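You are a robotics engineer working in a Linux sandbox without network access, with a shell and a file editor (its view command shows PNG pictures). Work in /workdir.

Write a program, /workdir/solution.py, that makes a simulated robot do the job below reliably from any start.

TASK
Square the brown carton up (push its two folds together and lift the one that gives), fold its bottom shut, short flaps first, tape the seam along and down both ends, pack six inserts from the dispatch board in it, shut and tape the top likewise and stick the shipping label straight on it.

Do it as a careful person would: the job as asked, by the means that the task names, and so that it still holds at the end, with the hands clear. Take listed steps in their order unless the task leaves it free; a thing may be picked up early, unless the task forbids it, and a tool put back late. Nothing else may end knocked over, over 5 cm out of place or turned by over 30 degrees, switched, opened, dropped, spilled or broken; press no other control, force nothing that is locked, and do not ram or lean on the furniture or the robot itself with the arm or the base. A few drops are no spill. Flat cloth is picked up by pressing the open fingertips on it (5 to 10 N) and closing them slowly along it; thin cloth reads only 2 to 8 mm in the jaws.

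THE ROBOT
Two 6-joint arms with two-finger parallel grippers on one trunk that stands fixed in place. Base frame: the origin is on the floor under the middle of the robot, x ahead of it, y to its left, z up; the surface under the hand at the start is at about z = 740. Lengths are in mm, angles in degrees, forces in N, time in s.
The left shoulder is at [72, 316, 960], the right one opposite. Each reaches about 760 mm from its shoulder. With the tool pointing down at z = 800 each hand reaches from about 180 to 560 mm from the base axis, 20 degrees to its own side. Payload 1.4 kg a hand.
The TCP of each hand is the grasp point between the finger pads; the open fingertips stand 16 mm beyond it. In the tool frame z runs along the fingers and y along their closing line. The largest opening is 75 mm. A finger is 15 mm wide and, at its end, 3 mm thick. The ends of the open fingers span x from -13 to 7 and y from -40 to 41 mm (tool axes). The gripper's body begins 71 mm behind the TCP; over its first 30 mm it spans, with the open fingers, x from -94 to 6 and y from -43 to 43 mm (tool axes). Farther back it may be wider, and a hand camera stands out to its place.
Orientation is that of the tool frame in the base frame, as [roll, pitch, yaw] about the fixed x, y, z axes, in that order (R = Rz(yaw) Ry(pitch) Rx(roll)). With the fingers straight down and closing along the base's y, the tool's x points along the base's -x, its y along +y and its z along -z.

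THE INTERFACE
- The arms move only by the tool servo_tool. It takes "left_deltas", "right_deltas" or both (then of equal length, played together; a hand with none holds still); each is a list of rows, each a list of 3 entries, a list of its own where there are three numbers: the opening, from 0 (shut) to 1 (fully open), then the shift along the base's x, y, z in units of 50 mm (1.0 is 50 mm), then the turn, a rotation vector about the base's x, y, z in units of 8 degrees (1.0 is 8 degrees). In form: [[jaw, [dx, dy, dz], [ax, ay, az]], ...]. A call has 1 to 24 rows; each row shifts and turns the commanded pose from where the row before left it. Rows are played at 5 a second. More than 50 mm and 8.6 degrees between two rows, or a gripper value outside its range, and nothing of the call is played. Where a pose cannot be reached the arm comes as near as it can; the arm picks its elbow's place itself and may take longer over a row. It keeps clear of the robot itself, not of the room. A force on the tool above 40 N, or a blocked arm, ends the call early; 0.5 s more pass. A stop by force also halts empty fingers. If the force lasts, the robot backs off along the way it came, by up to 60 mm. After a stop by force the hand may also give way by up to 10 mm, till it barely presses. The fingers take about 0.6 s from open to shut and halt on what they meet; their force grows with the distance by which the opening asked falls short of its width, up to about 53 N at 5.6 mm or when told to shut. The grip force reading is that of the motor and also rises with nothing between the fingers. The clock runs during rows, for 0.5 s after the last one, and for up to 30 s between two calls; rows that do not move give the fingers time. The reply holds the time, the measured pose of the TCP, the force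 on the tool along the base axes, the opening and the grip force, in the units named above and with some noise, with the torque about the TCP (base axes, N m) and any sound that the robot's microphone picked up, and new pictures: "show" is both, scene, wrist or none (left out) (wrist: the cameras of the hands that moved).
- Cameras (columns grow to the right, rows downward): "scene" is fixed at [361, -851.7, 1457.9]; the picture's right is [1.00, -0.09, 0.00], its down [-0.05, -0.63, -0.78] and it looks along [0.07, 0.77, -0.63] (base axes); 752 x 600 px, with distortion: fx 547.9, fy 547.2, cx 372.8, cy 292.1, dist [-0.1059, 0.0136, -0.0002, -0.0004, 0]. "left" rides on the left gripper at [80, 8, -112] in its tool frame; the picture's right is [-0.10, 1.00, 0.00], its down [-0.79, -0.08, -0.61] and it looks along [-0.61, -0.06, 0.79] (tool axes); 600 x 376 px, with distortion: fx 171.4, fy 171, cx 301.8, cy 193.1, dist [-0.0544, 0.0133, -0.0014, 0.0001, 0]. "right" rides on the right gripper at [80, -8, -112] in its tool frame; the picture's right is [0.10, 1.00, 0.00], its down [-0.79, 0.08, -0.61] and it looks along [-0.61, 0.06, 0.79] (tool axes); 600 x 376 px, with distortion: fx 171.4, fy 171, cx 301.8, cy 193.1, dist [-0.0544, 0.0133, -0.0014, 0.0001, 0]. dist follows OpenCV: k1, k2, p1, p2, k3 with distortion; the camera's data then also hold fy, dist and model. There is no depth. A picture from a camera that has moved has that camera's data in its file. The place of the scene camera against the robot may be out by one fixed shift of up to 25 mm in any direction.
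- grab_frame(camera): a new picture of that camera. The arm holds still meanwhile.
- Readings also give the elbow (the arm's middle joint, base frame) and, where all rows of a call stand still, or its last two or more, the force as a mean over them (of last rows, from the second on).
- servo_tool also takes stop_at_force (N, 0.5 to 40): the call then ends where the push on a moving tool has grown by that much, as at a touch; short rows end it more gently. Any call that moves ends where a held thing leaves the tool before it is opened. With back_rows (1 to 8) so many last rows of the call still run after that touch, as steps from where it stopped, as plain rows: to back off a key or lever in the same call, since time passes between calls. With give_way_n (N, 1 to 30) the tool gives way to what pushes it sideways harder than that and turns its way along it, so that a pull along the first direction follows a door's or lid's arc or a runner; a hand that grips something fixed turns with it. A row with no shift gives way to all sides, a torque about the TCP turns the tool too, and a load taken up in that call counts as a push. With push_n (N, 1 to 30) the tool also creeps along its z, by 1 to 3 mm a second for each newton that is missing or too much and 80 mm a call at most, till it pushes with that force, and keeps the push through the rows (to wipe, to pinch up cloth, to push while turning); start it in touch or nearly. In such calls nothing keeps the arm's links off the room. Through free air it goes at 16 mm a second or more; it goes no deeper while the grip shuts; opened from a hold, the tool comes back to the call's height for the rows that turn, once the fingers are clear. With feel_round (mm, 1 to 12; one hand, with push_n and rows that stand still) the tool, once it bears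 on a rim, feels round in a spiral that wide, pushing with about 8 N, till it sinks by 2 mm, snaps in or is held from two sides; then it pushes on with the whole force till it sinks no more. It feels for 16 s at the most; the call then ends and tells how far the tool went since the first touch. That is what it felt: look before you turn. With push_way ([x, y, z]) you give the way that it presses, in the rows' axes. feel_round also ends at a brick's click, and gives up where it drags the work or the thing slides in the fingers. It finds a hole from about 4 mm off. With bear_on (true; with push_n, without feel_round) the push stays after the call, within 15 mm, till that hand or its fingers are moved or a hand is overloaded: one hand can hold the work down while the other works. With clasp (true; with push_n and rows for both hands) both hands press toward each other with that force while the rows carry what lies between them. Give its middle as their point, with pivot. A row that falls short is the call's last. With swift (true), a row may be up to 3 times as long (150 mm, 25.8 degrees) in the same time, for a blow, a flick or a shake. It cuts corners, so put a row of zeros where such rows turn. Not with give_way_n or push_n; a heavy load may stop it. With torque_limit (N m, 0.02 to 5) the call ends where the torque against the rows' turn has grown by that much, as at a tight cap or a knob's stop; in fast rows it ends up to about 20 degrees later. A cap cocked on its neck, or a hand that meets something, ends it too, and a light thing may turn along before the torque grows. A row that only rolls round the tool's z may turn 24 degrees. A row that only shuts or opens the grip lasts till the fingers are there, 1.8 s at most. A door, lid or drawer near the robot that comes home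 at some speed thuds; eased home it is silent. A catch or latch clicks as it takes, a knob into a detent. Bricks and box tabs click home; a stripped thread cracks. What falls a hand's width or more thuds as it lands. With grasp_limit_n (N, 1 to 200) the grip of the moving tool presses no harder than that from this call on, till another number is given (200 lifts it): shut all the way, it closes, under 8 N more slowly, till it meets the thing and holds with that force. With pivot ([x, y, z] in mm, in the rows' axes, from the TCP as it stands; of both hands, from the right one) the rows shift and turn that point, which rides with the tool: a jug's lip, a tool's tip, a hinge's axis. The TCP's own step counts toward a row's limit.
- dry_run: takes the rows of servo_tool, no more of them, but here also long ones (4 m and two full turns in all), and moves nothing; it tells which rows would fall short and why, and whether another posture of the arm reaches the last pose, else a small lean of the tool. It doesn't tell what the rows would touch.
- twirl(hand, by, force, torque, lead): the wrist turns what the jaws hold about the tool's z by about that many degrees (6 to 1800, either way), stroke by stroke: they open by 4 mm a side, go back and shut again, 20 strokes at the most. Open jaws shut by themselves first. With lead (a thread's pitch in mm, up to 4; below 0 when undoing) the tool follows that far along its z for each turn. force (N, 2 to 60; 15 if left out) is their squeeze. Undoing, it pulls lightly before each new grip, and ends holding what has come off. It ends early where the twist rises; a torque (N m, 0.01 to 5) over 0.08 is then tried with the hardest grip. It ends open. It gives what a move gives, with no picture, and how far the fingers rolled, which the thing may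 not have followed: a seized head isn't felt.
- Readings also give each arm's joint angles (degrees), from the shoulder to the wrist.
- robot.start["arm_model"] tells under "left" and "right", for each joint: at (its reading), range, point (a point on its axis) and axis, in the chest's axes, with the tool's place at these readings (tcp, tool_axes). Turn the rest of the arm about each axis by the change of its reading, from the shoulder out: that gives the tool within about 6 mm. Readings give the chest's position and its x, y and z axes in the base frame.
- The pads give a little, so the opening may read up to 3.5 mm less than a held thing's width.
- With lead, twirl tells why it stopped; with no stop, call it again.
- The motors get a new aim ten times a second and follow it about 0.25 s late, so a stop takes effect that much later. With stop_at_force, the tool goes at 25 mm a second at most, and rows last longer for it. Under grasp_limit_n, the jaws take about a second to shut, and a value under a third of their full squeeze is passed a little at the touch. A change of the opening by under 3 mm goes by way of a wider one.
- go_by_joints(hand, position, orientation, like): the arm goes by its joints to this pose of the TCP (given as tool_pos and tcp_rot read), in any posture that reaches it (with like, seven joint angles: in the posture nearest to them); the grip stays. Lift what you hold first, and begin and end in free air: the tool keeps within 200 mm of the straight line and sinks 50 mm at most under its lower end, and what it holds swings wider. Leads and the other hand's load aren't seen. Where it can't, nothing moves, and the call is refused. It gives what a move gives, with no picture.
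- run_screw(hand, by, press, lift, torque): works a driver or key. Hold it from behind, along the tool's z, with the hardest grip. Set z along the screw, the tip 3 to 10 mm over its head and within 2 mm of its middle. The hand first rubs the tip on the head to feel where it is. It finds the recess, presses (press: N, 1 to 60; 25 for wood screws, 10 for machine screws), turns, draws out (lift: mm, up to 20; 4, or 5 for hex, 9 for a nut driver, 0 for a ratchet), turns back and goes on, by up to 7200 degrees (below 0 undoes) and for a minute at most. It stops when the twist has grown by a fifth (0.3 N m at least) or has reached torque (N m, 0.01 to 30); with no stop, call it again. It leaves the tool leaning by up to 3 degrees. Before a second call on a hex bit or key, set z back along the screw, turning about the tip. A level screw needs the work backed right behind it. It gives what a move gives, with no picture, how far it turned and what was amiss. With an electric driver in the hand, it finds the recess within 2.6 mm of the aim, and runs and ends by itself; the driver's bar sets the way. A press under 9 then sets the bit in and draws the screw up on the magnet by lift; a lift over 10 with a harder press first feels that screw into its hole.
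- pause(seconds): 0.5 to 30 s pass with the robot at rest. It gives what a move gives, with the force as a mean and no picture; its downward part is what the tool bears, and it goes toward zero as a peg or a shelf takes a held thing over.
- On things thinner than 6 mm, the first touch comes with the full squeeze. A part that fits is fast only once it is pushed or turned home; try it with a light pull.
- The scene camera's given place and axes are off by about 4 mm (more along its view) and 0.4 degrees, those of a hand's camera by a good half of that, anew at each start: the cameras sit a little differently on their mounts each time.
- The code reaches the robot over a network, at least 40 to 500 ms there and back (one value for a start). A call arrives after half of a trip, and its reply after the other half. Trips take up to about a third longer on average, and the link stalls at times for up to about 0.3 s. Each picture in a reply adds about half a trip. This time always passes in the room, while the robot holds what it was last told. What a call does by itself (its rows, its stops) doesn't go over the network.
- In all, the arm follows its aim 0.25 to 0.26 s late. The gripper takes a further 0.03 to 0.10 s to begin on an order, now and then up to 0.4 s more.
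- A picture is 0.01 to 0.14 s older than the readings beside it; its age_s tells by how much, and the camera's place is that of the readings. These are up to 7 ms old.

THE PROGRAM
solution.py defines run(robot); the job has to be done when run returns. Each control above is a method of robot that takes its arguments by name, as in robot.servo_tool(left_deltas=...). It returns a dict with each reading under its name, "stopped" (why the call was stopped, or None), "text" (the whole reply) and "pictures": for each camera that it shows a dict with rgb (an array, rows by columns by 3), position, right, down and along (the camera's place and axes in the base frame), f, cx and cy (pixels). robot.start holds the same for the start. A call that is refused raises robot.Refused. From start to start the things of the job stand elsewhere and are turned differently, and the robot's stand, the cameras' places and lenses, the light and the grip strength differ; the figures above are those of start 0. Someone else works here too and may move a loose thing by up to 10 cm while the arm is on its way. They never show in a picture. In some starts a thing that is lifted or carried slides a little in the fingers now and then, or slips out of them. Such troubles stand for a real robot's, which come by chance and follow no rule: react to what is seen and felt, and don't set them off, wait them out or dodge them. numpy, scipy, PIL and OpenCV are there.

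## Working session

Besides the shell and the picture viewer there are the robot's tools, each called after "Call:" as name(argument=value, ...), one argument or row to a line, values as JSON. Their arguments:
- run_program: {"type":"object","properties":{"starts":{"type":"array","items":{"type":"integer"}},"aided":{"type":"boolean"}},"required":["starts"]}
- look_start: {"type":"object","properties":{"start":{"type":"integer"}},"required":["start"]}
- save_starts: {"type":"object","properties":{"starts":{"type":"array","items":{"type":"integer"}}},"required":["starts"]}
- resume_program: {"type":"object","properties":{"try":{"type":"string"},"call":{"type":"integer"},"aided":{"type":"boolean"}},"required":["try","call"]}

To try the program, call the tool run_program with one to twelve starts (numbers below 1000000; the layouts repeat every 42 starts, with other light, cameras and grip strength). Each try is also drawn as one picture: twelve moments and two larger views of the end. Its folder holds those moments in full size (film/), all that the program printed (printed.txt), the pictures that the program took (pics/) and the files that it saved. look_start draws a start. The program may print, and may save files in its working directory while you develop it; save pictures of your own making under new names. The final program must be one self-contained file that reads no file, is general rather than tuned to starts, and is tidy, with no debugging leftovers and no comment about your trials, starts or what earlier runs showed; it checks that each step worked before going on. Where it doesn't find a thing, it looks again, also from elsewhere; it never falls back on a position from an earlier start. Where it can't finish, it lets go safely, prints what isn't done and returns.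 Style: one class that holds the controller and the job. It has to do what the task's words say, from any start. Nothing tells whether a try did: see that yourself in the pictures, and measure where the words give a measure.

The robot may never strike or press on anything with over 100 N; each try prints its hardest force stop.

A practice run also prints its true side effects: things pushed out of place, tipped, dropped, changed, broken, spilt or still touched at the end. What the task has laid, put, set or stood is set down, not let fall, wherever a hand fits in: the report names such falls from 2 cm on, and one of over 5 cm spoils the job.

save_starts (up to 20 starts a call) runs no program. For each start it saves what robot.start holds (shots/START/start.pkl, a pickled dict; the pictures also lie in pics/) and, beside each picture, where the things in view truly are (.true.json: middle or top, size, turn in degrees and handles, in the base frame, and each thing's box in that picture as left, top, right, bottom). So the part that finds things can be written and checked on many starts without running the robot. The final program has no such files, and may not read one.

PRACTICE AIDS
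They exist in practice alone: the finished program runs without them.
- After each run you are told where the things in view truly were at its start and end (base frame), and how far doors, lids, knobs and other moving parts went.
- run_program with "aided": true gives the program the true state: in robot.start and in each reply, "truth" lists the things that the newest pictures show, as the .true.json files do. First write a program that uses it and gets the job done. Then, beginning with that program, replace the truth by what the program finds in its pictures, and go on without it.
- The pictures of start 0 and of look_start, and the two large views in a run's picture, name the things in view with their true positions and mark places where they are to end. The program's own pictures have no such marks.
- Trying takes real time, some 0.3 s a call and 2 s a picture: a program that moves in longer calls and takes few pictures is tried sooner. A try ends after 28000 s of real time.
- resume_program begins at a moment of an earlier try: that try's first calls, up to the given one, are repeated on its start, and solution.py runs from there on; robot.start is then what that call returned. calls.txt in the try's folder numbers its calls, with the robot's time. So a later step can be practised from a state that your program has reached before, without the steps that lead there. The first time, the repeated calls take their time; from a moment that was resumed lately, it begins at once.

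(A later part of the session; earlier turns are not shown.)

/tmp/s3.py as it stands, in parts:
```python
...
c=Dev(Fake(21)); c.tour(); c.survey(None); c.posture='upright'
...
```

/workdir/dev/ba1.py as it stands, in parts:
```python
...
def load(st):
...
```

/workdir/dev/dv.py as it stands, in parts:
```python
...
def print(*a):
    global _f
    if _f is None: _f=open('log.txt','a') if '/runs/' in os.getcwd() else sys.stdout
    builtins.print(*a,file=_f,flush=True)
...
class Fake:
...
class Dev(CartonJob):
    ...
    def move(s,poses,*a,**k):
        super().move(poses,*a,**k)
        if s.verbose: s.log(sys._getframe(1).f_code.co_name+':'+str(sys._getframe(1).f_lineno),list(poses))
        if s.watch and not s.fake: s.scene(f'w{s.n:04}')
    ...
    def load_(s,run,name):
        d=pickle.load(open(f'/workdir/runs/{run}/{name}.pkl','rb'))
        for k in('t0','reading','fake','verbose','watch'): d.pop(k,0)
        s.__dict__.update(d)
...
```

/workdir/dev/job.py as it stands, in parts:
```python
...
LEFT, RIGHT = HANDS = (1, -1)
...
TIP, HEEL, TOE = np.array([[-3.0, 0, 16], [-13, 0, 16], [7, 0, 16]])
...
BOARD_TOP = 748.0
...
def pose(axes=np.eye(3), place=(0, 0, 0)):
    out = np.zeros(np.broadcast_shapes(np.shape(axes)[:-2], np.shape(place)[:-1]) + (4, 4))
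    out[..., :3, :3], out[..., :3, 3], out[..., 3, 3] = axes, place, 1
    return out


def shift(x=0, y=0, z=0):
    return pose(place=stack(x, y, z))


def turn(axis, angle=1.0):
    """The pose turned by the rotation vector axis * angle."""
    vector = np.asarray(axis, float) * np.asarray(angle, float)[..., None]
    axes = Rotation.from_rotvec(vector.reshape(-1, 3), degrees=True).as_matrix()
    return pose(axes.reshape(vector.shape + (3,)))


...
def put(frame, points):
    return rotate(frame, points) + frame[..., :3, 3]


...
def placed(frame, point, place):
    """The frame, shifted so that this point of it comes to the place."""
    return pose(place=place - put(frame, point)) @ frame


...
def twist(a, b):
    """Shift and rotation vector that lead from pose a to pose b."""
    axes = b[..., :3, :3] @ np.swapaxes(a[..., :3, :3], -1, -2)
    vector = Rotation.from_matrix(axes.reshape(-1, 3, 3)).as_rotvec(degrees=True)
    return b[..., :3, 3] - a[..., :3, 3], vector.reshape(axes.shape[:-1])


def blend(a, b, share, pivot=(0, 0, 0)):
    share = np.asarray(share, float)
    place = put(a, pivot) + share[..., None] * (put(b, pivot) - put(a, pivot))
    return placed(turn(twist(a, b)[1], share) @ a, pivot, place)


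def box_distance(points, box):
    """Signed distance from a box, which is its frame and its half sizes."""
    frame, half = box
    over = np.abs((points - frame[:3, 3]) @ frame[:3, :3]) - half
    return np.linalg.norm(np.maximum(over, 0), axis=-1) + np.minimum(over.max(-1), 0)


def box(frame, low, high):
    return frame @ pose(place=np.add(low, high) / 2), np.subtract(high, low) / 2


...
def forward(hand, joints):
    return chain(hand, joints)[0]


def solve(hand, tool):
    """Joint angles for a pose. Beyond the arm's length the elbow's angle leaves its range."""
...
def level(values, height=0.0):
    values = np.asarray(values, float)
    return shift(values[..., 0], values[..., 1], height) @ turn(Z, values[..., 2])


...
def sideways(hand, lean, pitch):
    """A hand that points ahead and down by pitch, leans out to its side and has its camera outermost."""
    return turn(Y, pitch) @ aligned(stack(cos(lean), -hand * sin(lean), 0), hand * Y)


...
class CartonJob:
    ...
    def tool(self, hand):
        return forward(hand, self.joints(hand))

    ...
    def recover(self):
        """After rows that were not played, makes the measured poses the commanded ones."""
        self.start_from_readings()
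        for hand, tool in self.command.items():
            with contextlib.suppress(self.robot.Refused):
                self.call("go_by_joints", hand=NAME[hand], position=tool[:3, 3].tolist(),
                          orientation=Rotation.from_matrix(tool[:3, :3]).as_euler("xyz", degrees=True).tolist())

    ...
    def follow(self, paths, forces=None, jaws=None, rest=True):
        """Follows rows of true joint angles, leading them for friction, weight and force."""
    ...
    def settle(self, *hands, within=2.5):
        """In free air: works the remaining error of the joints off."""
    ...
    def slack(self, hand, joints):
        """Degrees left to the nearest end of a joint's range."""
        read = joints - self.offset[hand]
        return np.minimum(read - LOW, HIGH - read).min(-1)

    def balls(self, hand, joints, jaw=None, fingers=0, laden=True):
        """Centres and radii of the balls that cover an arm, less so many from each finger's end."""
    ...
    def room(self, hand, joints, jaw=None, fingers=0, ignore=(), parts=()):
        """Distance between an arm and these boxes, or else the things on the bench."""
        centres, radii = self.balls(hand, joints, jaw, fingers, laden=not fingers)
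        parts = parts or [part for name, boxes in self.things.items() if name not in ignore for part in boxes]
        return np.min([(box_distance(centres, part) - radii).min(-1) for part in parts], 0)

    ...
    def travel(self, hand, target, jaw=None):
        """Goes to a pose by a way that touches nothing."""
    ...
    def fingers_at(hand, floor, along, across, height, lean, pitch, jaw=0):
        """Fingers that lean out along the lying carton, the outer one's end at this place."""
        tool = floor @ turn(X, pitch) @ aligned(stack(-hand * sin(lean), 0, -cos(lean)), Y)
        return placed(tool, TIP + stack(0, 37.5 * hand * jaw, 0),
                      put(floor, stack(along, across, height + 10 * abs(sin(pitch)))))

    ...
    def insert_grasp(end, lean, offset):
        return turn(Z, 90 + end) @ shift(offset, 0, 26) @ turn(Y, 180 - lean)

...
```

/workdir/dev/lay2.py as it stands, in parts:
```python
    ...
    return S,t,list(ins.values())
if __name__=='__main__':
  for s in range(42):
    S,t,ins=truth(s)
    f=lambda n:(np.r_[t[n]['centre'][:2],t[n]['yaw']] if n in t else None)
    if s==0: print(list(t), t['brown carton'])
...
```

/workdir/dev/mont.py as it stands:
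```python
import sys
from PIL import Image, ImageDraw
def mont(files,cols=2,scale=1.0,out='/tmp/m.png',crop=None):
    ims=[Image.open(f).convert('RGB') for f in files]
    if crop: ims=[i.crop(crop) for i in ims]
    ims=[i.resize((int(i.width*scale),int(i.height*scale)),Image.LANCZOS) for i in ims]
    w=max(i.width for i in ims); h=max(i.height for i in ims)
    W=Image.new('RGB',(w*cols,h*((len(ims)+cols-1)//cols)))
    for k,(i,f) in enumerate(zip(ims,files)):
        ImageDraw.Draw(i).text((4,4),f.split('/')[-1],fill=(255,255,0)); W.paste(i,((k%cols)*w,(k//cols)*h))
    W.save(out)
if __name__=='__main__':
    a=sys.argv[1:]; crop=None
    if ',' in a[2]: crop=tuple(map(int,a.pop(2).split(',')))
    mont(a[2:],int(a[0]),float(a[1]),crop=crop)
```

View /tmp/m.png

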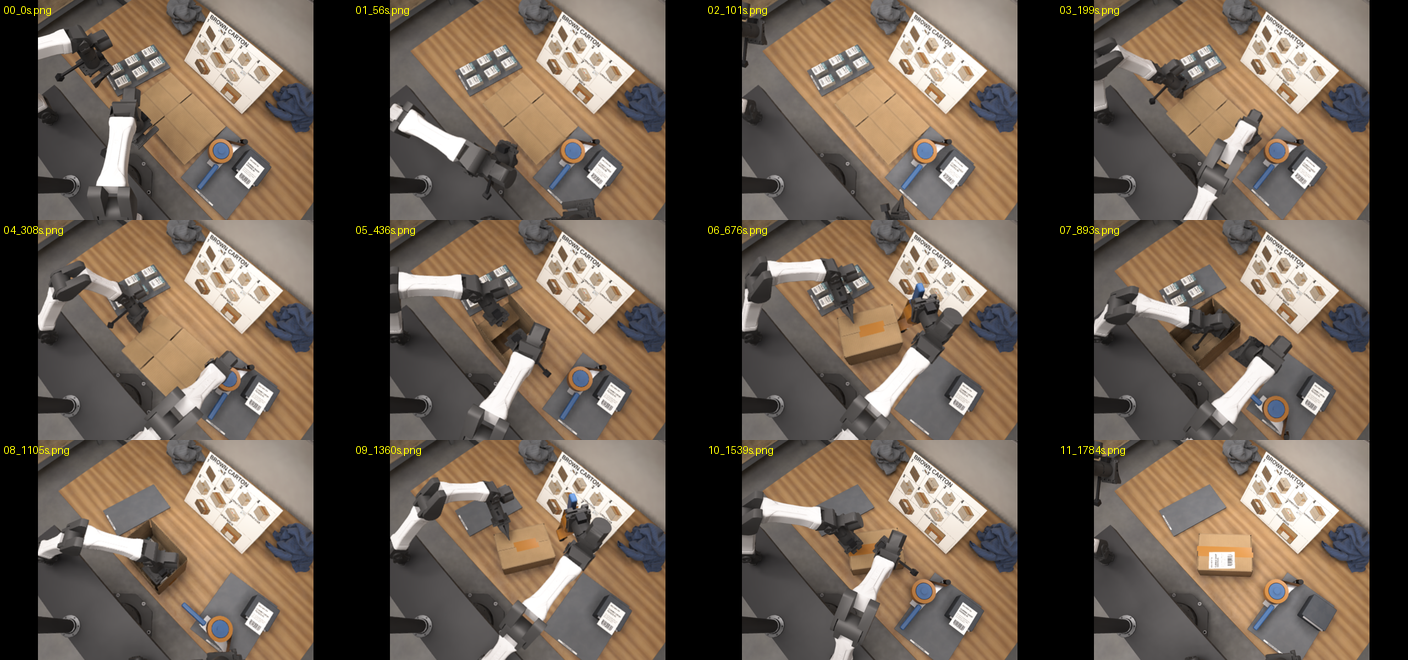

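```bash
cd /workdir; for s in 42 45 48 49 50; do J=0 bash dev/lg 90 060 $s | sed -n '/checkpoint s01/,/checkpoint s02/p' | grep -v "true\|slide the\|stop the edge\|bend the" | cut -c1-60 | tr '\n' ';'; echo; done; grep -n "true" runs/060_start50/log.txt | tail -3 | cut -c1-100; python3 dev/mont.py 4 0.55 runs/060_start50/film/0[3-9]*.png runs/060_start50/film/1*.png
```

```text
== checkpoint s01 call 55 t 124.6 real 277; look carton [433.4 -70.1 86.7 2.2 0 0 0 0 0 0 0 0] 0.52; shove [433.4 -70.1 86.7] [435.6 -69.7 91.3] 12.838812338133; look carton [437.8 -71 87.9 2.2 0 0 0 0 0 0 0 0] 0.4; shove [437.8 -71 87.9] [433 -70 92.3] 14.109395204119807 22; look carton [437 -71.1 89.6 2.2 0 0 0 0 0 0 0 0] 0.4; look wide carton [437.1 -70.3 89.9 2.2 0 0 0 0 0 0 0 0] 0.4; choose stop the fold [16 -15 28 0] 1.04; choose lift the fold [9 30 -15 -10] 0.63; span 418 390; look carton [431.1 -147.3 83.8 54.6 -1.3 -0.5 -0.5 0.3 0 0 ; look carton [432.5 -115.7 83.5 90.6 -0.7 -1.6 -1.9 1.5 0 0 ;Done: square the carton up;== checkpoint s02 call 126 t 301.2 real 526;
== checkpoint s01 call 55 t 113.6 real 271; look carton [416.3 -22.5 87.1 2.2 0 0 0 0 0 0 0 0] 0.55; shove [416.3 -22.5 87.1] [444.4 3.1 90.6] -3.0 16.506761648; look carton [448.5 0.7 90.1 2.2 0 0 0 0 0 0 0 0] 0.42; choose stop the fold [16 0 28 0] 1.04; choose lift the fold [9 0 -15 -10] 0.49; span 413 388; look carton [445.1 -71.4 89 53.4 0.7 1.3 0.8 0.4 0 0 0 0] 0; look wide carton [444.9 -72.8 89.2 54.8 0.4 -0 -0.4 -0.3 0 ; look carton [445.1 -75.3 88.8 53.6 0.7 -0 -1.7 0.6 0 0 0 0]; look carton [440 -39.6 88.2 82.7 -0.4 1.3 0.1 1.3 0 0 0 0] ; look wide carton [441.1 -37.4 88.8 81.5 0.9 0.1 -1.3 0.3 0 ; look carton [441.9 -51.7 88.3 95 1.4 0.3 -0.4 0.4 0 0 0 0] ;Done: square the carton up;== checkpoint s02 call 129 t 306.8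 real 546;
== checkpoint s01 call 55 t 126.0 real 270; look carton [479.3 -93.3 59.4 2.2 0 0 0 0 0 0 0 0] 0.42; shove [479.3 -93.3 59.4] [426.1 -56.4 90.5] 4.8888659673433; look carton [436.1 -60.8 86.2 2.2 0 0 0 0 0 0 0 0] 0.38; look wide carton [435.1 -61.2 86.6 2.2 0 0 0 0 0 0 0 0] 0.3; choose stop the fold [9 0 18 0] 1.04; choose lift the fold [16 0 -15 0] 1.03; span 417 389; look carton [435.1 -129.5 85.5 56.5 0.6 1 0.9 1.4 0 0 0 0] ; look wide carton [435.3 -129.6 85.8 56.6 -1.2 1.4 0.9 2.1 0; look carton [435.2 -130.6 85.3 56.4 -0.4 0.6 0.4 1.6 0 0 0 ; look wide carton [434.8 -130.6 85.3 56 -0.6 0.1 -0.6 1.7 0 ; look carton [436.2 -89.7 85.1 80.7 -0.6 0.9 -0.8 1.5 0 0 0 ; look wide carton [433.6 -111.7 84 93.3 -0.6 -1 -2.1 3.6 0 0;Done: square the carton up;== checkpoint s02 call 118 t 317.4 real 555;
== checkpoint s01 call 55 t 127.1 real 276; look carton [410.4 -27.4 96 2.2 0 0 0 0 0 0 0 0] 0.59; shove [410.4 -27.4 96] [403.7 -22.9 90] 5.0923163170168095 ; look carton [412.8 -26 90.8 2.2 0 0 0 0 0 0 0 0] 0.44; choose stop the fold [9 30 18 -10] 1.04; choose lift the fold [9 -30 -15 -10] 0.78; span 421 394; look carton [408.4 -97.1 92.3 57.2 0.5 -1 -0 1.3 0 0 0 0] 0; look carton [405.6 -73 91.1 91.1 0.8 0.6 -2 0.2 0 0 0 0] 0.;Done: square the carton up;== checkpoint s02 call 108 t 279.7 real 492;
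== checkpoint s01 call 55 t 136.0 real 299; look carton [461.6 -25.9 64.4 2.2 0 0 0 0 0 0 0 0] 0.49; shove [461.6 -25.9 64.4] [448.4 -40.6 90] 8.497607475658537; look carton [452.4 -37.4 85.7 2.2 0 0 0 0 0 0 0 0] 0.41; choose stop the fold [16 0 28 0] 1.04; choose lift the fold [16 0 -15 0] 1.02; span 416 389; look carton [445.3 -109.3 83.9 58.2 -0 0.4 -0.1 -0.1 0 0 0 ; look wide carton [443.4 -110.1 85 58.6 1.2 0.7 0.3 0.4 0 0 ; look carton [441.9 -89 84.9 91.4 -1.2 0.4 0.1 1.9 0 0 0 0] ;Done: square the carton up;== checkpoint s02 call 106 t 296.3 real 533;
158:      true [ 533.2  -20.5  793.  -179.5] bW=92 fB=89 rB=90 rW=88 tilt 91
166:      true [ 533.2  -20.5  793.  -179.5] bW=92 fB=89 rB=90 rW=88 tilt 91
169:      true [ 533.2  -20.5  793.  -179.5] bW=92 fB=89 rB=90 rW=88 tilt 91
```

View /tmp/m.png

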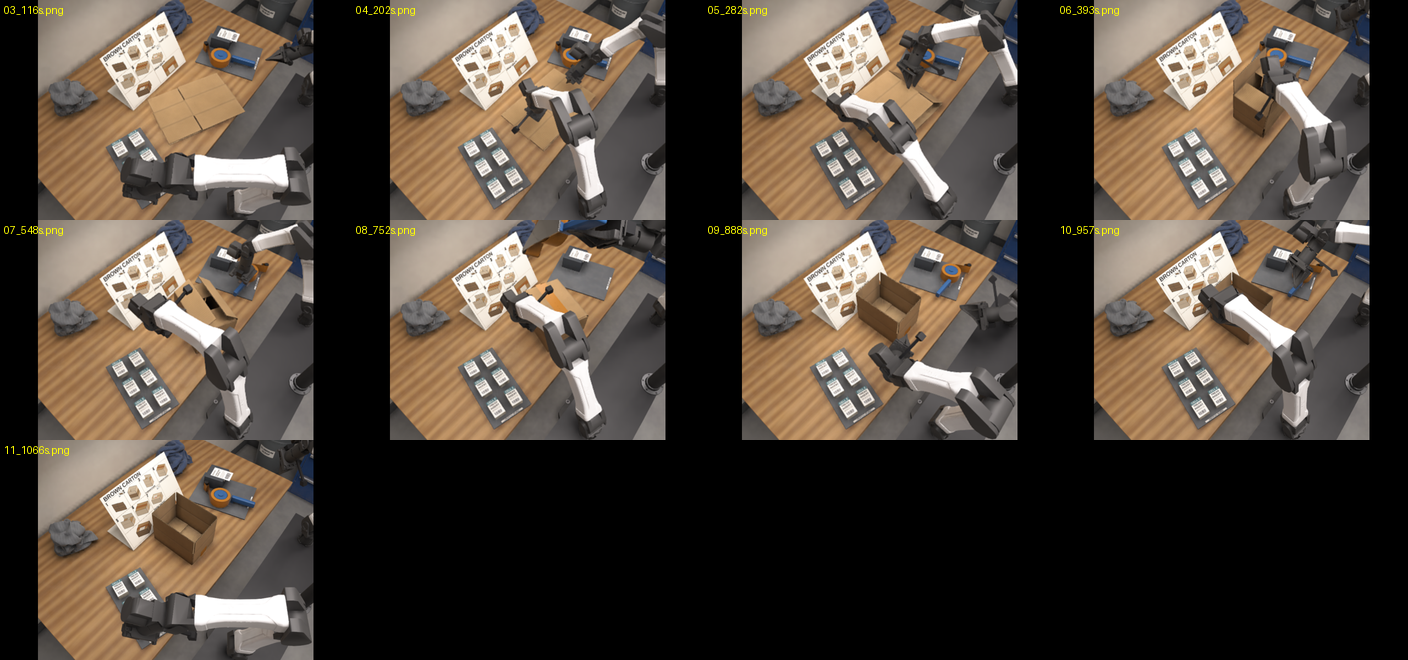

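```bash
cd /workdir; cp solution.py dev/solution_060.py; cat > solution.py <<'E'
import sys; sys.path.insert(0,'/workdir/dev'); from dv import *
@guarded
def run(c):
    del c.things['robot']; c.things.pop('unknown',0)
    h=LEFT; out=[]
    c.things={'table':[box(pose(),(0,0,0),(1,1,1))]}
    c.follow({h:np.linspace(c.goal[h],solve(h,shift(400,250,1000)@turn(Y,150)@turn(Z,0)),20)[1:]} if 0 else {h:np.linspace(c.goal[h],np.array([5.,20,90,40,90,0]),20)[1:]})
    c.follow({RIGHT:np.linspace(c.goal[RIGHT],np.array([-60.,0,100,60,90,0]),24)[1:]})
    A=c.command[h]; rng=c.random; R=[box(pose(),(-100,-400,800),(130,400,915))]
    n=0
    while n<260:
        q=rng.uniform([-35,-20,30,-40,20,-110],[85,80,150,87,160,110]); B=forward(h,q)
        if not(760<B[2,3]<930 and B[0,3]>200 and B[2,2]<-0.3): continue
        r=c.room(h,q,0,parts=R)
        if not -25<r<25: continue
        P=blend(A,B,np.arange(1,25)/24); Q=solve(h,P)
        if c.slack(h,Q).min()<1: continue
        d,w=twist(A,B); n+=1
        try: t=c.robot.dry_run(left_deltas=24*[[0,(d/24/50).tolist(),(w/24/8).tolist()]])['text']
        except Exception as e: t=str(e)
        out.append((A,B,t))
        if n<5: print(t[:600])
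    pickle.dump(out,open('guard.pk','wb'))
E
cat dev/src/30_cam.py | sed -n '1,95p'
```

```text
    # ---------------------------------------------------------------- cameras

    def picture(self, hand):
        """A picture, with what is needed to place its camera."""
        view = dict(self.call("grab_frame", camera=NAME[hand])["pictures"][NAME[hand]])
        camera = pose(place=view["position"]) @ aligned(view["along"], view["right"])
        joints = self.joints(hand, camera @ inverse(nominal_mount(hand)))
        view.update(hand=hand, joints=joints - self.offset[hand],
                    pose=forward(hand, joints) @ self.mount[hand])
        own = np.column_stack(self.balls(hand, joints, self.opening(hand) / 75, laden=False))
        other = np.column_stack(self.balls(-hand, self.joints(-hand), self.opening(-hand) / 75))
        slide = np.array([(-4, y, -66, 15) for y in np.linspace(-1, 1, 7) * (22 + 0.45 * self.opening(hand))])
        slide[:, :3] = put(forward(hand, joints), slide[:, :3])
        own = np.vstack([slide, own[np.linalg.norm(own[:, :3] - view["pose"][:3, 3], axis=1) > 72]])
        view["clear"] = self.unhidden(view, np.vstack([own + [0, 0, 0, 2], other + [0, 0, 0, 5]]))
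        return view

    @staticmethod
    def pixels(view, points):
        """Where points show in a picture; far outside it for those behind or beside the camera."""
        world = inverse(view["pose"]).astype(np.float32)
        x, y, depth = world[:3, :3] @ points.reshape(-1, 3).T.astype(np.float32) + world[:3, 3:]
        depth = np.maximum(depth, 1e-3)
        x, y = (x / depth).clip(-5, 5), (y / depth).clip(-5, 5)
        k1, k2, p1, p2, k3, fx, fy, cx, cy = map(float, [*view["dist"], *(view[k] for k in ("f", "fy", "cx", "cy"))])
        r2 = np.minimum(x * x + y * y, 6)
        gain = 1 + r2 * (k1 + r2 * (k2 + r2 * k3)) + 2 * (p1 * y + p2 * x)
        return np.stack([fx * (x * gain + p2 * r2) + cx, fy * (y * gain + p1 * r2) + cy],
                        -1).reshape(points.shape[:-1] + (2,))

    @staticmethod
    def sample(image, pixels):
        flat = pixels.reshape(-1, pixels.shape[-2], 2).astype(np.float32)
        out = cv2.remap(image, flat, None, cv2.INTER_LINEAR)
        return out.reshape(pixels.shape[:-1] + image.shape[2:])

    def unhidden(self, view, balls):
        """Mask of the picture that these balls leave free."""
        mask = np.ones(view["rgb"].shape[:2], np.uint8)
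        ring = stack(cos(np.arange(0, 360, 30)), sin(np.arange(0, 360, 30)), 0)
        for centre, radius in zip(balls[:, :3], balls[:, 3]):
            sight = centre - view["pose"][:3, 3]
            rim = centre + 1.1 * radius * rotate(aligned(sight, (0.3, 0.5, 0.8)), ring)
            rim = rim[unit(rim - view["pose"][:3, 3]) @ view["pose"][:3, 2] > 0.2]
            if len(rim) > 2:
                cv2.fillConvexPoly(mask, cv2.convexHull(self.pixels(view, rim).astype(np.int32)), 0)
        return mask

    @staticmethod
    def grid(height, pitch):
        """Points of a level map of the bench, ahead at the top and the left at the left."""
        return stack(np.arange(860, 140, -pitch)[:, None], np.arange(760, -760, -pitch), height)

    def from_above(self, view, points):
        """The picture laid onto a map's points, and how well it shows each."""
        pixels = self.pixels(view, points)
        sight = points - view["pose"][:3, 3]
        steep = -unit(sight)[..., 2]
        worth = self.sample(view["clear"], pixels) * (steep > 0.4) * steep ** 3
        return self.sample(view["rgb"], pixels), worth * 300 / max(sight[0, 0, 2] * -1, 200)

    def viewpoints(self, hand, target, distances, slopes, bearings=(0, 360), count=1500):
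        """Joint angles with a free arm and the target in the camera's open view."""
        slope, bearing, roll, distance, off = self.random.uniform(
            *np.transpose([slopes, bearings, (0, 360), distances, (8, 22)]), (count, 5)).T
        back = stack(cos(slope) * cos(bearing), cos(slope) * sin(bearing), sin(slope))
        tools = aligned(-back, stack(cos(roll), sin(roll), 0)) @ turn(Y, off)
        joints = solve(hand, placed(tools, self.mount[hand][:3, 3], target + distance[:, None] * back))
        joints = joints[self.slack(hand, joints) > 6]
        return joints[self.clearance(hand, joints) > 30]

    def park(self, hand):
        self.travel(hand, forward(hand, np.array([-35.0, -15, 115, 45, 90, 0])))

    # ---------------------------------------------------------------- calibration

    def tour(self):
        """Pictures of the bench from many postures of both arms."""
        self.things["unknown"] = [box(pose(), (180, -900, TABLE), (900, 900, 835)),
                                  box(pose(), (630, -900, TABLE), (900, 900, 1150))]
        views = []
        for hand in sorted(HANDS, key=lambda h: h * self.tool(h)[1, 3]):
            self.park(hand)
        for hand in HANDS:
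            chosen = [self.goal[hand]]
            for side, lowest in 3 * [(370, 55), (0, 65), (330, 45), (-230, 38)]:
                options = self.viewpoints(hand, np.array([460, side * hand, 760]), (250, 420),
                                          (lowest, 90), count=3000)
                options = options[self.slack(hand, options) > 10]
                novelty = np.linalg.norm((options[:, None] - chosen) * [1.3, 1, 1, 1.3, 1.2, 0.7], axis=-1)
                chosen.append(options[novelty.min(1).argmax()])
            for joints in sorted(chosen[1:], key=lambda q: q[5] + 0.4 * q[0]):
                self.travel(hand, forward(hand, joints), jaw=0)
                views.append(self.picture(hand))
```

Call:
run_program(
  starts=[0],
)

```text
start 0: the program ran to its end; ended at 79 s after 263 calls; force stops 0; side effects: none; picture: runs/061_start0/film.png
truly, at the start (base frame, mm): brown carton middle [429.0, 29.0, 742.0], turned -92.0 degrees; insert middle [388.0, 241.0, 765.0], turned 134.0 degrees; brown carton inside top [384.0, 30.0, 828.0], turned -92.0 degrees; insert middle [330.0, 299.0, 765.0], turned 136.0 degrees; insert middle [474.0, 443.0, 765.0], turned 133.0 degrees; insert middle [460.0, 313.0, 765.0], turned 135.0 degrees; insert middle [402.0, 371.0, 765.0], turned 137.0 degrees; insert middle [532.0, 386.0, 765.0], turned 136.0 degrees; shipping label middle [485.0, -489.0, 823.0], turned -86.0 degrees; brown carton front bottom flap middle [335.0, 32.0, 742.0], turned to 0.0 degrees (shut 90.0, open 0.0); brown carton left bottom flap middle [340.0, 67.0, 749.0], turned to 0.0 degrees (shut 90.0, open 0.0); brown carton back bottom flap middle [330.0, -138.0, 752.0], turned to 0.0 degrees (shut 90.0, open 0.0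); brown carton right bottom flap middle [333.0, -173.0, 745.0], turned to -0.0 degrees (shut 90.0, open 0.0); brown carton left wall middle [430.0, 64.0, 749.0], turned to 2.0 degrees (shut 90.0, open 0.0); brown carton back wall middle [424.0, -141.0, 752.0], turned to 178.0 degrees (shut 90.0, open 0.0); brown carton right wall middle [423.0, -176.0, 745.0], turned to 2.0 degrees (shut 90.0, open 0.0)
truly, at the end (base frame, mm): brown carton middle [429.0, 29.0, 742.0], turned -92.0 degrees; insert middle [388.0, 241.0, 765.0], turned 134.0 degrees; brown carton inside top [384.0, 30.0, 828.0], turned -92.0 degrees; insert middle [330.0, 299.0, 765.0], turned 136.0 degrees; insert middle [474.0, 443.0, 765.0], turned 133.0 degrees; insert middle [460.0, 313.0, 765.0], turned 135.0 degrees; insert middle [402.0, 371.0, 765.0], turned 137.0 degrees; insert middle [532.0, 386.0, 765.0], turned 136.0 degrees; shipping label middle [485.0, -489.0, 823.0], turned -86.0 degrees; dispatch board middle [434.0, 345.0, 744.0], turned 135.0 degrees; brown carton left top flap middle [520.0, 62.0, 749.0], turned to 0.0 degrees (shut 90.0, open 0.0); brown carton left wall middle [430.0, 64.0, 749.0], turned to 2.0 degrees (shut 90.0, open 0.0); brown carton front top flap middle [523.0, 27.0, 742.0], turned to 0.0 degrees (shut 90.0, open 0.0); brown carton left bottom flap middle [340.0, 67.0, 749.0], turned to 0.0 degrees (shut 90.0, open 0.0); brown carton front bottom flap middle [335.0, 32.0, 742.0], turned to 0.0 degrees (shut 90.0, open 0.0); taping board middle [435.0, -423.0, 744.0], turned -86.0 degrees
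truly, parts that move: brown carton front bottom flap turns from 90 (shut) to 0 (open) degrees: 0 at the start, 0 to 0 on the way, 0 at the end; brown carton left bottom flap turns from 90 (shut) to 0 (open) degrees: 0 at the start, 0 to 0 on the way, 0 at the end; brown carton back bottom flap turns from 90 (shut) to 0 (open) degrees: 0 at the start, 0 to 0 on the way, 0 at the end; brown carton right bottom flap turns from 90 (shut) to 0 (open) degrees: -0 at the start, -0 to -0 on the way, -0 at the end; brown carton left wall turns from 90 (shut) to 0 (open) degrees: 2 at the start, 2 to 2 on the way, 2 at the end; brown carton back wall turns from 90 (shut) to 0 (open) degrees: 178 at the start, 178 to 178 on the way, 178 at the end; brown carton right wall turns from 90 (shut) to 0 (open) degrees: 2 at the start, 2 to 2 on the way, 2 at the end; brown carton left top flap turns from 90 (shut) to 0 (open) degrees: 0 at the start, 0 to 0 on the way, 0 at the end
```

```bash
cd /workdir; cat runs/061_*/log.txt | cut -c1-500 | head -20
```

```text
every row is in reach
left hand would fall short: row 21, 22, 23, 24 (row 21: the arm would meet the robot's body; short by 5.0 mm and 3.0 degrees; no clear posture reaches the last pose from here; it does with the tool turned by [-25.0, 11.0, 13.0] degrees about the base axes)
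left hand would fall short: row 24 (row 24: the arm would meet the robot's body; short by 9.0 mm and 5.0 degrees; no clear posture reaches the last pose from here; it does with the tool turned by [16.0, 15.0, 21.0] degrees about the base axes)
every row is in reach
```

```bash
cd /workdir; cat > dev/guard.py <<'E'
import sys; sys.path.insert(0,'/workdir/dev'); from dv import *
c=Dev(Fake(0)); D=pickle.load(open('runs/061_start0/guard.pk','rb')); h=LEFT
import collections
print(collections.Counter(re.sub(r'[-\d.]+','',t.split('(')[1].split(';')[0]) if '(' in t else t for A,B,t in D))
R=box(pose(),(-100,-400,800),(130,400,915)); good=[];edge=[]
for A,B,t in D:
    m=re.search(r'\(row (\d+): the arm would meet the robot.s body; short by ([\d.]+) mm',t)
    L=np.linalg.norm(twist(A,B)[0])
    if m: edge.append(solve(h,blend(A,B,int(m[1])/24-float(m[2])/L))); good.append(solve(h,blend(A,B,(int(m[1])-1)/24)))
    elif 'every' in t: good.append(solve(h,B))
edge=np.array(edge); good=np.array(good); print(len(edge),len(good))
pickle.dump((edge,good),open('dev/guard_data.pk','wb'))
P,r=c.balls(h,edge,0); d=box_distance(P,R)-r; i=d.argmin(1)
for k in np.unique(i):
    s=i==k; print(k,len(r)-k,s.sum(),d[s,k].round()[:14],'at',P[s,k].mean(0).round(),P[s,k].std(0).round())
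P,r=c.balls(h,good,0); d=box_distance(P,R)-r; print('good',np.sort(d.min(1))[:40].round())
E
python3 dev/guard.py
```

```text
Counter({'every row is in reach': 161, "row : the arm would meet the robot's body": 99})
99 260
22 22 19 [50. 39. 53. 22. 24. 31. 43. 54. 54. 50. 10.  3.  3. 46.] at [184.  39. 880.] [ 20. 144.  37.]
23 21 1 [25.] at [176. 334. 877.] [0. 0. 0.]
24 20 1 [29.] at [ 179. -179.  925.] [0. 0. 0.]
26 18 3 [48.  5. 17.] at [171.  56. 909.] [20. 87. 30.]
29 15 13 [ 16.  40.  22.   4.  35.  13.  25.  37.  16. -13.  35.  33.  24.] at [179. -36. 938.] [19. 73. 30.]
30 14 14 [ 25.  13.  35.  11.  -2. -11. -12.  22.  19.  13.  21.  12.  28.  21.] at [171. -35. 913.] [ 15. 127.  28.]
34 10 47 [25. 30. 27. 20. 24. 32.  8. 14. 23. 17. 26. -9. 11. 23.] at [171. 135. 869.] [ 16. 157.  38.]
42 2 1 [26.] at [189.  53. 948.] [0. 0. 0.]
good [-24. -20. -20. -20. -20. -19. -19. -18. -17. -16. -14. -14. -13. -13. -13. -12. -12. -10. -10.  -9.  -9.  -9.  -9.  -9.  -9.  -8.  -8.  -7.  -6.  -6.  -6.  -5.  -5.
  -5.  -4.  -4.  -4.  -4.  -3.  -3.]
```

```bash
cd /workdir; cat > dev/guard.py <<'E'
import sys; sys.path.insert(0,'/workdir/dev'); from dv import *
from scipy.optimize import minimize
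c=Dev(Fake(0)); D=pickle.load(open('runs/061_start0/guard.pk','rb')); h=LEFT
good=[];bad=[]
for A,B,t in D:
    m=re.search(r'\(row (\d+): the arm would meet the robot.s body; short by ([\d.]+) mm',t)
    n=int(m[1]) if m else 25
    if m: bad.append(solve(h,blend(A,B,n/24)))
    good+=list(solve(h,blend(A,B,np.arange(max(n-6,1),n)/24)))
bad=np.array(bad); good=np.array(good)
Pb,r=c.balls(h,bad,0); Pg,_=c.balls(h,good,0)
def dist(P,p):
    R=box(pose(),(-100,-400,p[2]),(p[0],400,p[1])); rr=r.copy(); rr[22:24]+=p[3]; rr[34]+=p[4]; rr[28:31]+=p[5]; rr[-1]+=p[6];rr[-2]+=p[7]
    return box_distance(P,R)-rr
def cost(p): return np.maximum(dist(Pb,p).min(1)+2,0).sum()*2+np.maximum(-dist(Pg,p).min(1),0).sum()/2+0.05*abs(p[3:]).sum()
best=min((minimize(cost,np.r_[140,930,800,np.zeros(5)]+np.random.randn(8)*15,method='Powell') for _ in range(6)),key=lambda x:x.fun); p=best.x
print(p,best.fun); db=dist(Pb,p); dg=dist(Pg,p); print('bad',np.sort(db.min(1))[::-1][:25].round(),'\ngood',np.sort(dg.min(1))[:25].round())
for i in np.argsort(-db.min(1))[:14]: k=db[i].argmin(); print(k,db[i,k].round(),Pb[i,k].round(),bad[i].round(),forward(h,bad[i])[:3,3].round())
E
python3 dev/guard.py
```

```text
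[178.3 878.2 790.7  -3.7 -22.9 -28.4 -19.5   0. ] 640.4023200523059
bad [61. 38. 25.  8.  7.  7.  5.  5.  3.  3.  2.  2.  2.  1. -0. -0. -1. -2. -2. -2. -2. -2. -2. -2. -2.] 
good [-19. -19. -19. -15. -15. -14. -14. -13. -12. -11. -11. -11. -11. -11. -10. -10. -10.  -9.  -8.  -8.  -8.  -8.  -7.  -7.  -7.]
33 61.0 [159. 284. 951.] [ 18. -12. 145.  43. 142.  24.] [247. 368. 904.]
26 38.0 [225. 263. 914.] [ 28.   3. 143.  46. 143.  14.] [241. 347. 884.]
18 25.0 [197. 170. 911.] [ 68. -13. 146.  38. 130.   1.] [222. 183. 888.]
18 8.0 [195. -39. 889.] [ 80.  44.  82.  69. 129.   7.] [220. -22. 869.]
22 7.0 [156.  66. 903.] [ 78.  11. 133.  40. 146. -56.] [264. 111. 920.]
26 7.0 [206.   7. 866.] [ 62.  53.  84.  79. 104.  14.] [214.  81. 814.]
21 5.0 [ 193. -158.  892.] [ 79.  38.  91.  18. 115.  -7.] [ 233. -170.  850.]
34 5.0 [172. 406. 840.] [-24.  36. 128.  50.  48. -59.] [241. 289. 782.]
21 3.0 [194. 190. 888.] [ 42. -12. 150.  34. 107.  24.] [206. 211. 835.]
21 3.0 [ 191. -160.  890.] [ 76.  51.  65.  51.  98. -18.] [ 214. -164.  836.]
34 2.0 [182. 196. 840.] [ 34.   5. 149.   9. 140.  39.] [314. 257. 825.]
34 2.0 [182. 226. 839.] [ 27.  17. 142.  21. 144.  39.] [300. 309. 812.]
34 2.0 [178.  -6. 881.] [ 70.  25. 112.   0.  86.  -5.] [ 210. -146.  851.]
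22 1.0 [196. 122. 868.] [ 49.  18. 134.  42. 108. -63.] [256. 209. 814.]
```

```bash
cd /workdir; cat >> dev/guard.py <<'E'
print()
c.load_('060_start45','s06'); c.fake=True
T=level([324.5,364.5,-57.2],BOARD_TOP)@c.insert_grasp(0,37,-12); q1=solve(h,shift(z=30)@T)
c.load_('060_start49','s05'); c.fake=True
print(q1, c.balls(h,q1,0.9)[0][[22,23,29,30,33,34]])
for fr,top,lo in((130,915,800),(150,905,800),(160,900,810),(165,890,810)):
    R=[box(pose(),(-100,-400,lo),(fr,400,top))]
    db=c.room(h,bad,0,parts=R); dg=c.room(h,good,0,parts=R)
    print(fr,top,'bad',np.percentile(db,[50,75,90,95,100]).round(),'good',np.percentile(dg,[0,5,25,50]).round(),'case45',c.room(h,q1,0.9,parts=R).round())
E
sed -i 's/for _ in range(6)),key/for _ in range(1)),key/' dev/guard.py; python3 dev/guard.py | tail -11
```

```text
[ -6.5  -3.3 159.2  -9.9 105.5  21.5] [[335.5 341.8 918.4]
 [308.4 383.9 918.4]
 [263.  324.9 958.3]
 [245.3 313.5 986.2]
 [216.  294.6 859.7]
 [196.5 282.  847.3]]
130 915 bad [15. 22. 35. 40. 45.] good [-24.  -1.  22.  38.] case45 42.0
150 905 bad [-2.  5. 18. 22. 27.] good [-40. -13.  10.  27.] case45 22.0
160 900 bad [-10.  -2.  10.  16.  31.] good [-46. -18.   4.  22.] case45 12.0
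165 890 bad [-13.  -5.   6.  11.  41.] good [-43. -18.   6.  24.] case45 7.0
```

```bash
cd /workdir; for s in 43 48; do grep checkpoint runs/060_start$s/log.txt | awk '{printf "%s:%s/%d/%d ", $3,$5,$7,$9}'; echo; done; ls runs/060_start48/pics | wc -l; grep -c grab_frame runs/060_start48/calls.txt; cat > solution.py <<'E'
import sys; sys.path.insert(0,'/workdir/dev'); from dv import *
@guarded
def run(c):
    h=LEFT; T=lambda z,lean=0: placed(sideways(h,lean,80),TIP,(330,560,z))
    c.things.pop('robot')
    def rows(d,n,tag):
        for i in range(n):
            r=c.robot.servo_tool(left_deltas=d)
            if r['stopped']: print(tag,'stop in call',i,r['stopped'][:70],r['left_ft_force']); break
        else: print(tag,'ok',r['left_ft_force'])
        c.reading={**c.reading,**r}; c.recover()
    def st(v): return [0,(np.array(v)/50).tolist(),[0,0,0]]
    for tag,seq in [('2x40',([st([0,0,-2])]*10,4)),('5x16',([st([0,0,-5])]*4,4)),('5 single',([st([0,0,-5])],16)),('10 single',([st([0,0,-10])],8)),('10x8',([st([0,0,-10])]*8,1)),('20 single',([st([0,0,-20])],4)),('40',([st([0,0,-40])],2))]:
        c.move({h:T(790,20)}); c.settle(h); c.move({h:T(742,20)},step=8); rows(*seq,tag)
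    for tag,seq in [('side3',([st([0,3,0])],14)),('side8',([st([0,8,0])],6)),('side-8',([st([0,-8,0])],6)),('side15',([st([0,15,0])],3)),('x15',([st([15,0,0])],3))]:
        c.move({h:T(790,20)}); c.settle(h); c.move({h:T(742,20)},step=8); c.move({h:T(742,20)},{h:-10*Z}); rows(*seq,tag); print(put(c.tool(h),TIP))
    c.move({h:T(790,20)})
E
python3 - <<'E'
import pickle
L=pickle.load(open('/workdir/dev/layouts.pk','rb'))
for n in (1,2,3,5,7): print(n,L[n]['table'],L[n]['dispatch board'])
E
```

```text
s00:0/0/0 s01:55/118/273 s02:156/378/644 s03:167/411/687 s04:259/559/920 s05:368/740/1309 s06:396/819/1446 s07:553/1116/1991 s08:661/1312/2363 s09:773/1476/2850 s10:792/1514/2923 s11:929/1765/3441 
s00:0/0/0 s01:55/126/270 s02:118/317/555 s03:132/353/611 s04:219/508/852 s05:361/755/1430 s06:391/838/1585 s07:552/1169/2205 s08:679/1404/2697 s09:792/1584/3240 s10:810/1623/3315 s11:955/1904/3796 
308
151
1 [285.   0.   0.] [537.         280.33333333 258.32807604]
2 [185.   0.   0.] [461.16666667 247.         203.38321172]
3 [235.   0.   0.] [418.         390.33333333 -57.49128265]
5 [235.   0.   0.] [487.5        464.5         30.12301792]
7 [235.   0.   0.] [472.16666667 361.16666667  -6.9458332 ]
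```

Call:
run_program(
  starts=[1],
  aided=true,
)

```text
start 1: the program ran to its end; ended at 0 s after 1 calls; force stops 0; side effects: none; picture: runs/062_start1/film.png
truly, at the start (base frame, mm): insert middle [629.0, 220.0, 765.0], turned -101.0 degrees; brown carton inside top [466.0, 28.0, 828.0], turned -92.0 degrees; insert middle [445.0, 341.0, 765.0], turned -101.0 degrees; insert middle [645.0, 300.0, 765.0], turned -103.0 degrees; insert middle [529.0, 240.0, 765.0], turned -100.0 degrees; insert middle [429.0, 261.0, 765.0], turned -104.0 degrees; insert middle [545.0, 320.0, 765.0], turned -102.0 degrees; shipping label middle [532.0, -476.0, 823.0], turned -87.0 degrees; brown carton back bottom flap middle [410.0, -139.0, 752.0], turned to 0.0 degrees (shut 90.0, open 0.0); brown carton front bottom flap middle [417.0, 30.0, 742.0], turned to 0.0 degrees (shut 90.0, open 0.0); brown carton left bottom flap middle [422.0, 65.0, 749.0], turned to 0.0 degrees (shut 90.0, open 0.0); brown carton right bottom flap middle [412.0, -175.0, 745.0], turned to -0.0 degrees (shut 90.0, open 0.0); dispatch board middle [533.0, 281.0, 744.0], turned -102.0 degrees; brown carton back wall middle [504.0, -143.0, 752.0], turned to 178.0 degrees (shut 90.0, open 0.0); brown carton left wall middle [512.0, 62.0, 749.0], turned to 2.0 degrees (shut 90.0, open 0.0); brown carton right wall middle [502.0, -179.0, 745.0], turned to 2.0 degrees (shut 90.0, open 0.0)
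truly, at the end (base frame, mm): insert middle [629.0, 220.0, 765.0], turned -101.0 degrees; brown carton inside top [466.0, 28.0, 828.0], turned -92.0 degrees; insert middle [445.0, 341.0, 765.0], turned -101.0 degrees; insert middle [645.0, 300.0, 765.0], turned -103.0 degrees; insert middle [529.0, 240.0, 765.0], turned -100.0 degrees; insert middle [429.0, 261.0, 765.0], turned -104.0 degrees; insert middle [545.0, 320.0, 765.0], turned -102.0 degrees; shipping label middle [532.0, -476.0, 823.0], turned -87.0 degrees; brown carton back bottom flap middle [410.0, -139.0, 752.0], turned to 0.0 degrees (shut 90.0, open 0.0); brown carton front bottom flap middle [417.0, 30.0, 742.0], turned to 0.0 degrees (shut 90.0, open 0.0); brown carton left bottom flap middle [422.0, 65.0, 749.0], turned to 0.0 degrees (shut 90.0, open 0.0); brown carton right bottom flap middle [412.0, -175.0, 745.0], turned to -0.0 degrees (shut 90.0, open 0.0); dispatch board middle [533.0, 281.0, 744.0], turned -102.0 degrees; brown carton back wall middle [504.0, -143.0, 752.0], turned to 178.0 degrees (shut 90.0, open 0.0); brown carton left wall middle [512.0, 62.0, 749.0], turned to 2.0 degrees (shut 90.0, open 0.0); brown carton right wall middle [502.0, -179.0, 745.0], turned to 2.0 degrees (shut 90.0, open 0.0)
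truly, parts that move: brown carton back bottom flap turns from 90 (shut) to 0 (open) degrees: 0 at the start, 0 to 0 on the way, 0 at the end; brown carton front bottom flap turns from 90 (shut) to 0 (open) degrees: 0 at the start, 0 to 0 on the way, 0 at the end; brown carton left bottom flap turns from 90 (shut) to 0 (open) degrees: 0 at the start, 0 to 0 on the way, 0 at the end; brown carton right bottom flap turns from 90 (shut) to 0 (open) degrees: -0 at the start, -0 to -0 on the way, -0 at the end; brown carton back wall turns from 90 (shut) to 0 (open) degrees: 178 at the start, 178 to 178 on the way, 178 at the end; brown carton left wall turns from 90 (shut) to 0 (open) degrees: 2 at the start, 2 to 2 on the way, 2 at the end; brown carton right wall turns from 90 (shut) to 0 (open) degrees: 2 at the start, 2 to 2 on the way, 2 at the end
```

```bash
cd /workdir; cat runs/062_*/log.txt | cut -c1-200 | head -40; stat -c '%y %n' runs/060_start*/s01.pkl | cut -c12-19,36-
```

```text
Traceback (most recent call last):
  File "/workdir/dev/dv.py", line 157, in run
    try: f(c)
         ~^^^
  File "solution.py", line 14, in run
    c.move({h:T(790,20)}); c.settle(h); c.move({h:T(742,20)},step=8); rows(*seq,tag)
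    ~~~~~~^^^^^^^^^^^^^^^
  File "/workdir/dev/dv.py", line 105, in move
    super().move(poses,*a,**k)
    ~~~~~~~~~~~~^^^^^^^^^^^^^^
  File "/workdir/dev/job.py", line 444, in move
    raise RuntimeError(f"the {NAME[hand]} hand cannot reach its work")
RuntimeError: the left hand cannot reach its work

[0] died t=0 | l p[337.5 269.3 945.8] e[0. 0. 0.] F[0. 0. 0.] o75 | r p[271.2 -46.9 948. ] e[0. 0. 0.] F[0. 0. 0.] o75
      true [507.  -58.5 747.   87.6] bW=178 lW=2 rW=2 tilt None
== checkpoint died call 1 t 0.0 real 2
02:11:10 runs/060_start42/s01.pkl
02:11:04 runs/060_start43/s01.pkl
02:11:02 runs/060_start45/s01.pkl
02:09:36 runs/060_start46/s01.pkl
02:10:40 runs/060_start47/s01.pkl
02:10:14 runs/060_start48/s01.pkl
02:11:09 runs/060_start49/s01.pkl
02:10:43 runs/060_start50/s01.pkl
```

```bash
cd /workdir; python3 - <<'E'
s=open('solution.py').read()
s=s.replace("T=lambda z,lean=0: placed(sideways(h,lean,80),TIP,(330,560,z))","T=lambda z,lean=0: c.fingers_at(h,level((400,490,90)),0,0,z,-lean*0+10,-10)")
s=s.replace("    def rows(","    c.travel(h,T(880),jaw=0)\n    def rows(")
s+="\nif __name__=='__main__':\n    c=Dev(Fake(1)); print(solve(1,c.fingers_at(1,level((400,490,90)),0,0,np.array([880,742]),10,-10)))\n"
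open('solution.py','w').write(s)
E
python3 solution.py
```

```text
[[-32.4  32.4  81.3  63.3  76.2 -32.9]
 [-32.4  44.4  95.   37.5  76.2 -32.9]]
```

Call:
run_program(
  starts=[1],
  aided=true,
)

```text
start 1: the program ran to its end; ended at 177 s after 146 calls; force stops 0; side effects: none; picture: runs/063_start1/film.png
truly, at the start (base frame, mm): insert middle [629.0, 220.0, 765.0], turned -101.0 degrees; brown carton inside top [466.0, 28.0, 828.0], turned -92.0 degrees; insert middle [445.0, 341.0, 765.0], turned -101.0 degrees; insert middle [645.0, 300.0, 765.0], turned -103.0 degrees; insert middle [529.0, 240.0, 765.0], turned -100.0 degrees; insert middle [429.0, 261.0, 765.0], turned -104.0 degrees; insert middle [545.0, 320.0, 765.0], turned -102.0 degrees; shipping label middle [532.0, -476.0, 823.0], turned -87.0 degrees; brown carton back bottom flap middle [410.0, -139.0, 752.0], turned to 0.0 degrees (shut 90.0, open 0.0); brown carton front bottom flap middle [417.0, 30.0, 742.0], turned to 0.0 degrees (shut 90.0, open 0.0); brown carton left bottom flap middle [422.0, 65.0, 749.0], turned to 0.0 degrees (shut 90.0, open 0.0); brown carton right bottom flap middle [412.0, -175.0, 745.0], turned to -0.0 degrees (shut 90.0, open 0.0); dispatch board middle [533.0, 281.0, 744.0], turned -102.0 degrees; brown carton back wall middle [504.0, -143.0, 752.0], turned to 178.0 degrees (shut 90.0, open 0.0); brown carton left wall middle [512.0, 62.0, 749.0], turned to 2.0 degrees (shut 90.0, open 0.0); brown carton right wall middle [502.0, -179.0, 745.0], turned to 2.0 degrees (shut 90.0, open 0.0)
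truly, at the end (base frame, mm): insert middle [629.0, 220.0, 765.0], turned -101.0 degrees; brown carton inside top [466.0, 28.0, 828.0], turned -92.0 degrees; insert middle [445.0, 341.0, 765.0], turned -101.0 degrees; insert middle [645.0, 300.0, 765.0], turned -103.0 degrees; insert middle [529.0, 240.0, 765.0], turned -100.0 degrees; insert middle [429.0, 261.0, 765.0], turned -104.0 degrees; insert middle [545.0, 320.0, 765.0], turned -102.0 degrees; shipping label middle [532.0, -476.0, 823.0], turned -87.0 degrees; dispatch board middle [533.0, 281.0, 744.0], turned -102.0 degrees; brown carton back bottom flap middle [410.0, -139.0, 752.0], turned to 0.0 degrees (shut 90.0, open 0.0); brown carton front bottom flap middle [417.0, 30.0, 742.0], turned to 0.0 degrees (shut 90.0, open 0.0); brown carton left bottom flap middle [422.0, 65.0, 749.0], turned to 0.0 degrees (shut 90.0, open 0.0); brown carton right bottom flap middle [412.0, -175.0, 745.0], turned to -0.0 degrees (shut 90.0, open 0.0); brown carton back wall middle [504.0, -143.0, 752.0], turned to 178.0 degrees (shut 90.0, open 0.0); brown carton left wall middle [512.0, 62.0, 749.0], turned to 2.0 degrees (shut 90.0, open 0.0); brown carton right wall middle [502.0, -179.0, 745.0], turned to 2.0 degrees (shut 90.0, open 0.0)
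truly, parts that move: brown carton back bottom flap turns from 90 (shut) to 0 (open) degrees: 0 at the start, 0 to 0 on the way, 0 at the end; brown carton front bottom flap turns from 90 (shut) to 0 (open) degrees: 0 at the start, 0 to 0 on the way, 0 at the end; brown carton left bottom flap turns from 90 (shut) to 0 (open) degrees: 0 at the start, 0 to 0 on the way, 0 at the end; brown carton right bottom flap turns from 90 (shut) to 0 (open) degrees: -0 at the start, -0 to -0 on the way, -0 at the end; brown carton back wall turns from 90 (shut) to 0 (open) degrees: 178 at the start, 178 to 178 on the way, 178 at the end; brown carton left wall turns from 90 (shut) to 0 (open) degrees: 2 at the start, 2 to 2 on the way, 2 at the end; brown carton right wall turns from 90 (shut) to 0 (open) degrees: 2 at the start, 2 to 2 on the way, 2 at the end
```

```bash
cd /workdir; cat runs/063_*/log.txt | cut -c1-200 | head -40
```

```text
2x40 ok [-5.6, -1.2, 38.4]
5x16 ok [-7.3, -1.1, 36.5]
5 single ok [-7.1, -1.9, 36.4]
10 single ok [-6.2, -2.2, 35.1]
10x8 ok [-5.6, 0.0, 36.3]
20 single ok [-6.3, -0.7, 38.0]
40 ok [-7.3, -1.8, 35.7]
side3 ok [-1.6, -8.8, 7.8]
[397.5 492.2 744.1]
side8 ok [-0.8, -9.5, 10.0]
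[397.4 493.5 744. ]
side-8 ok [0.0, 10.0, 12.3]
[397.  489.7 742.8]
side15 ok [-1.3, -9.2, 7.1]
[396.8 492.2 743.9]
x15 ok [-9.1, -0.5, 9.8]
[397.7 490.8 741.3]
```

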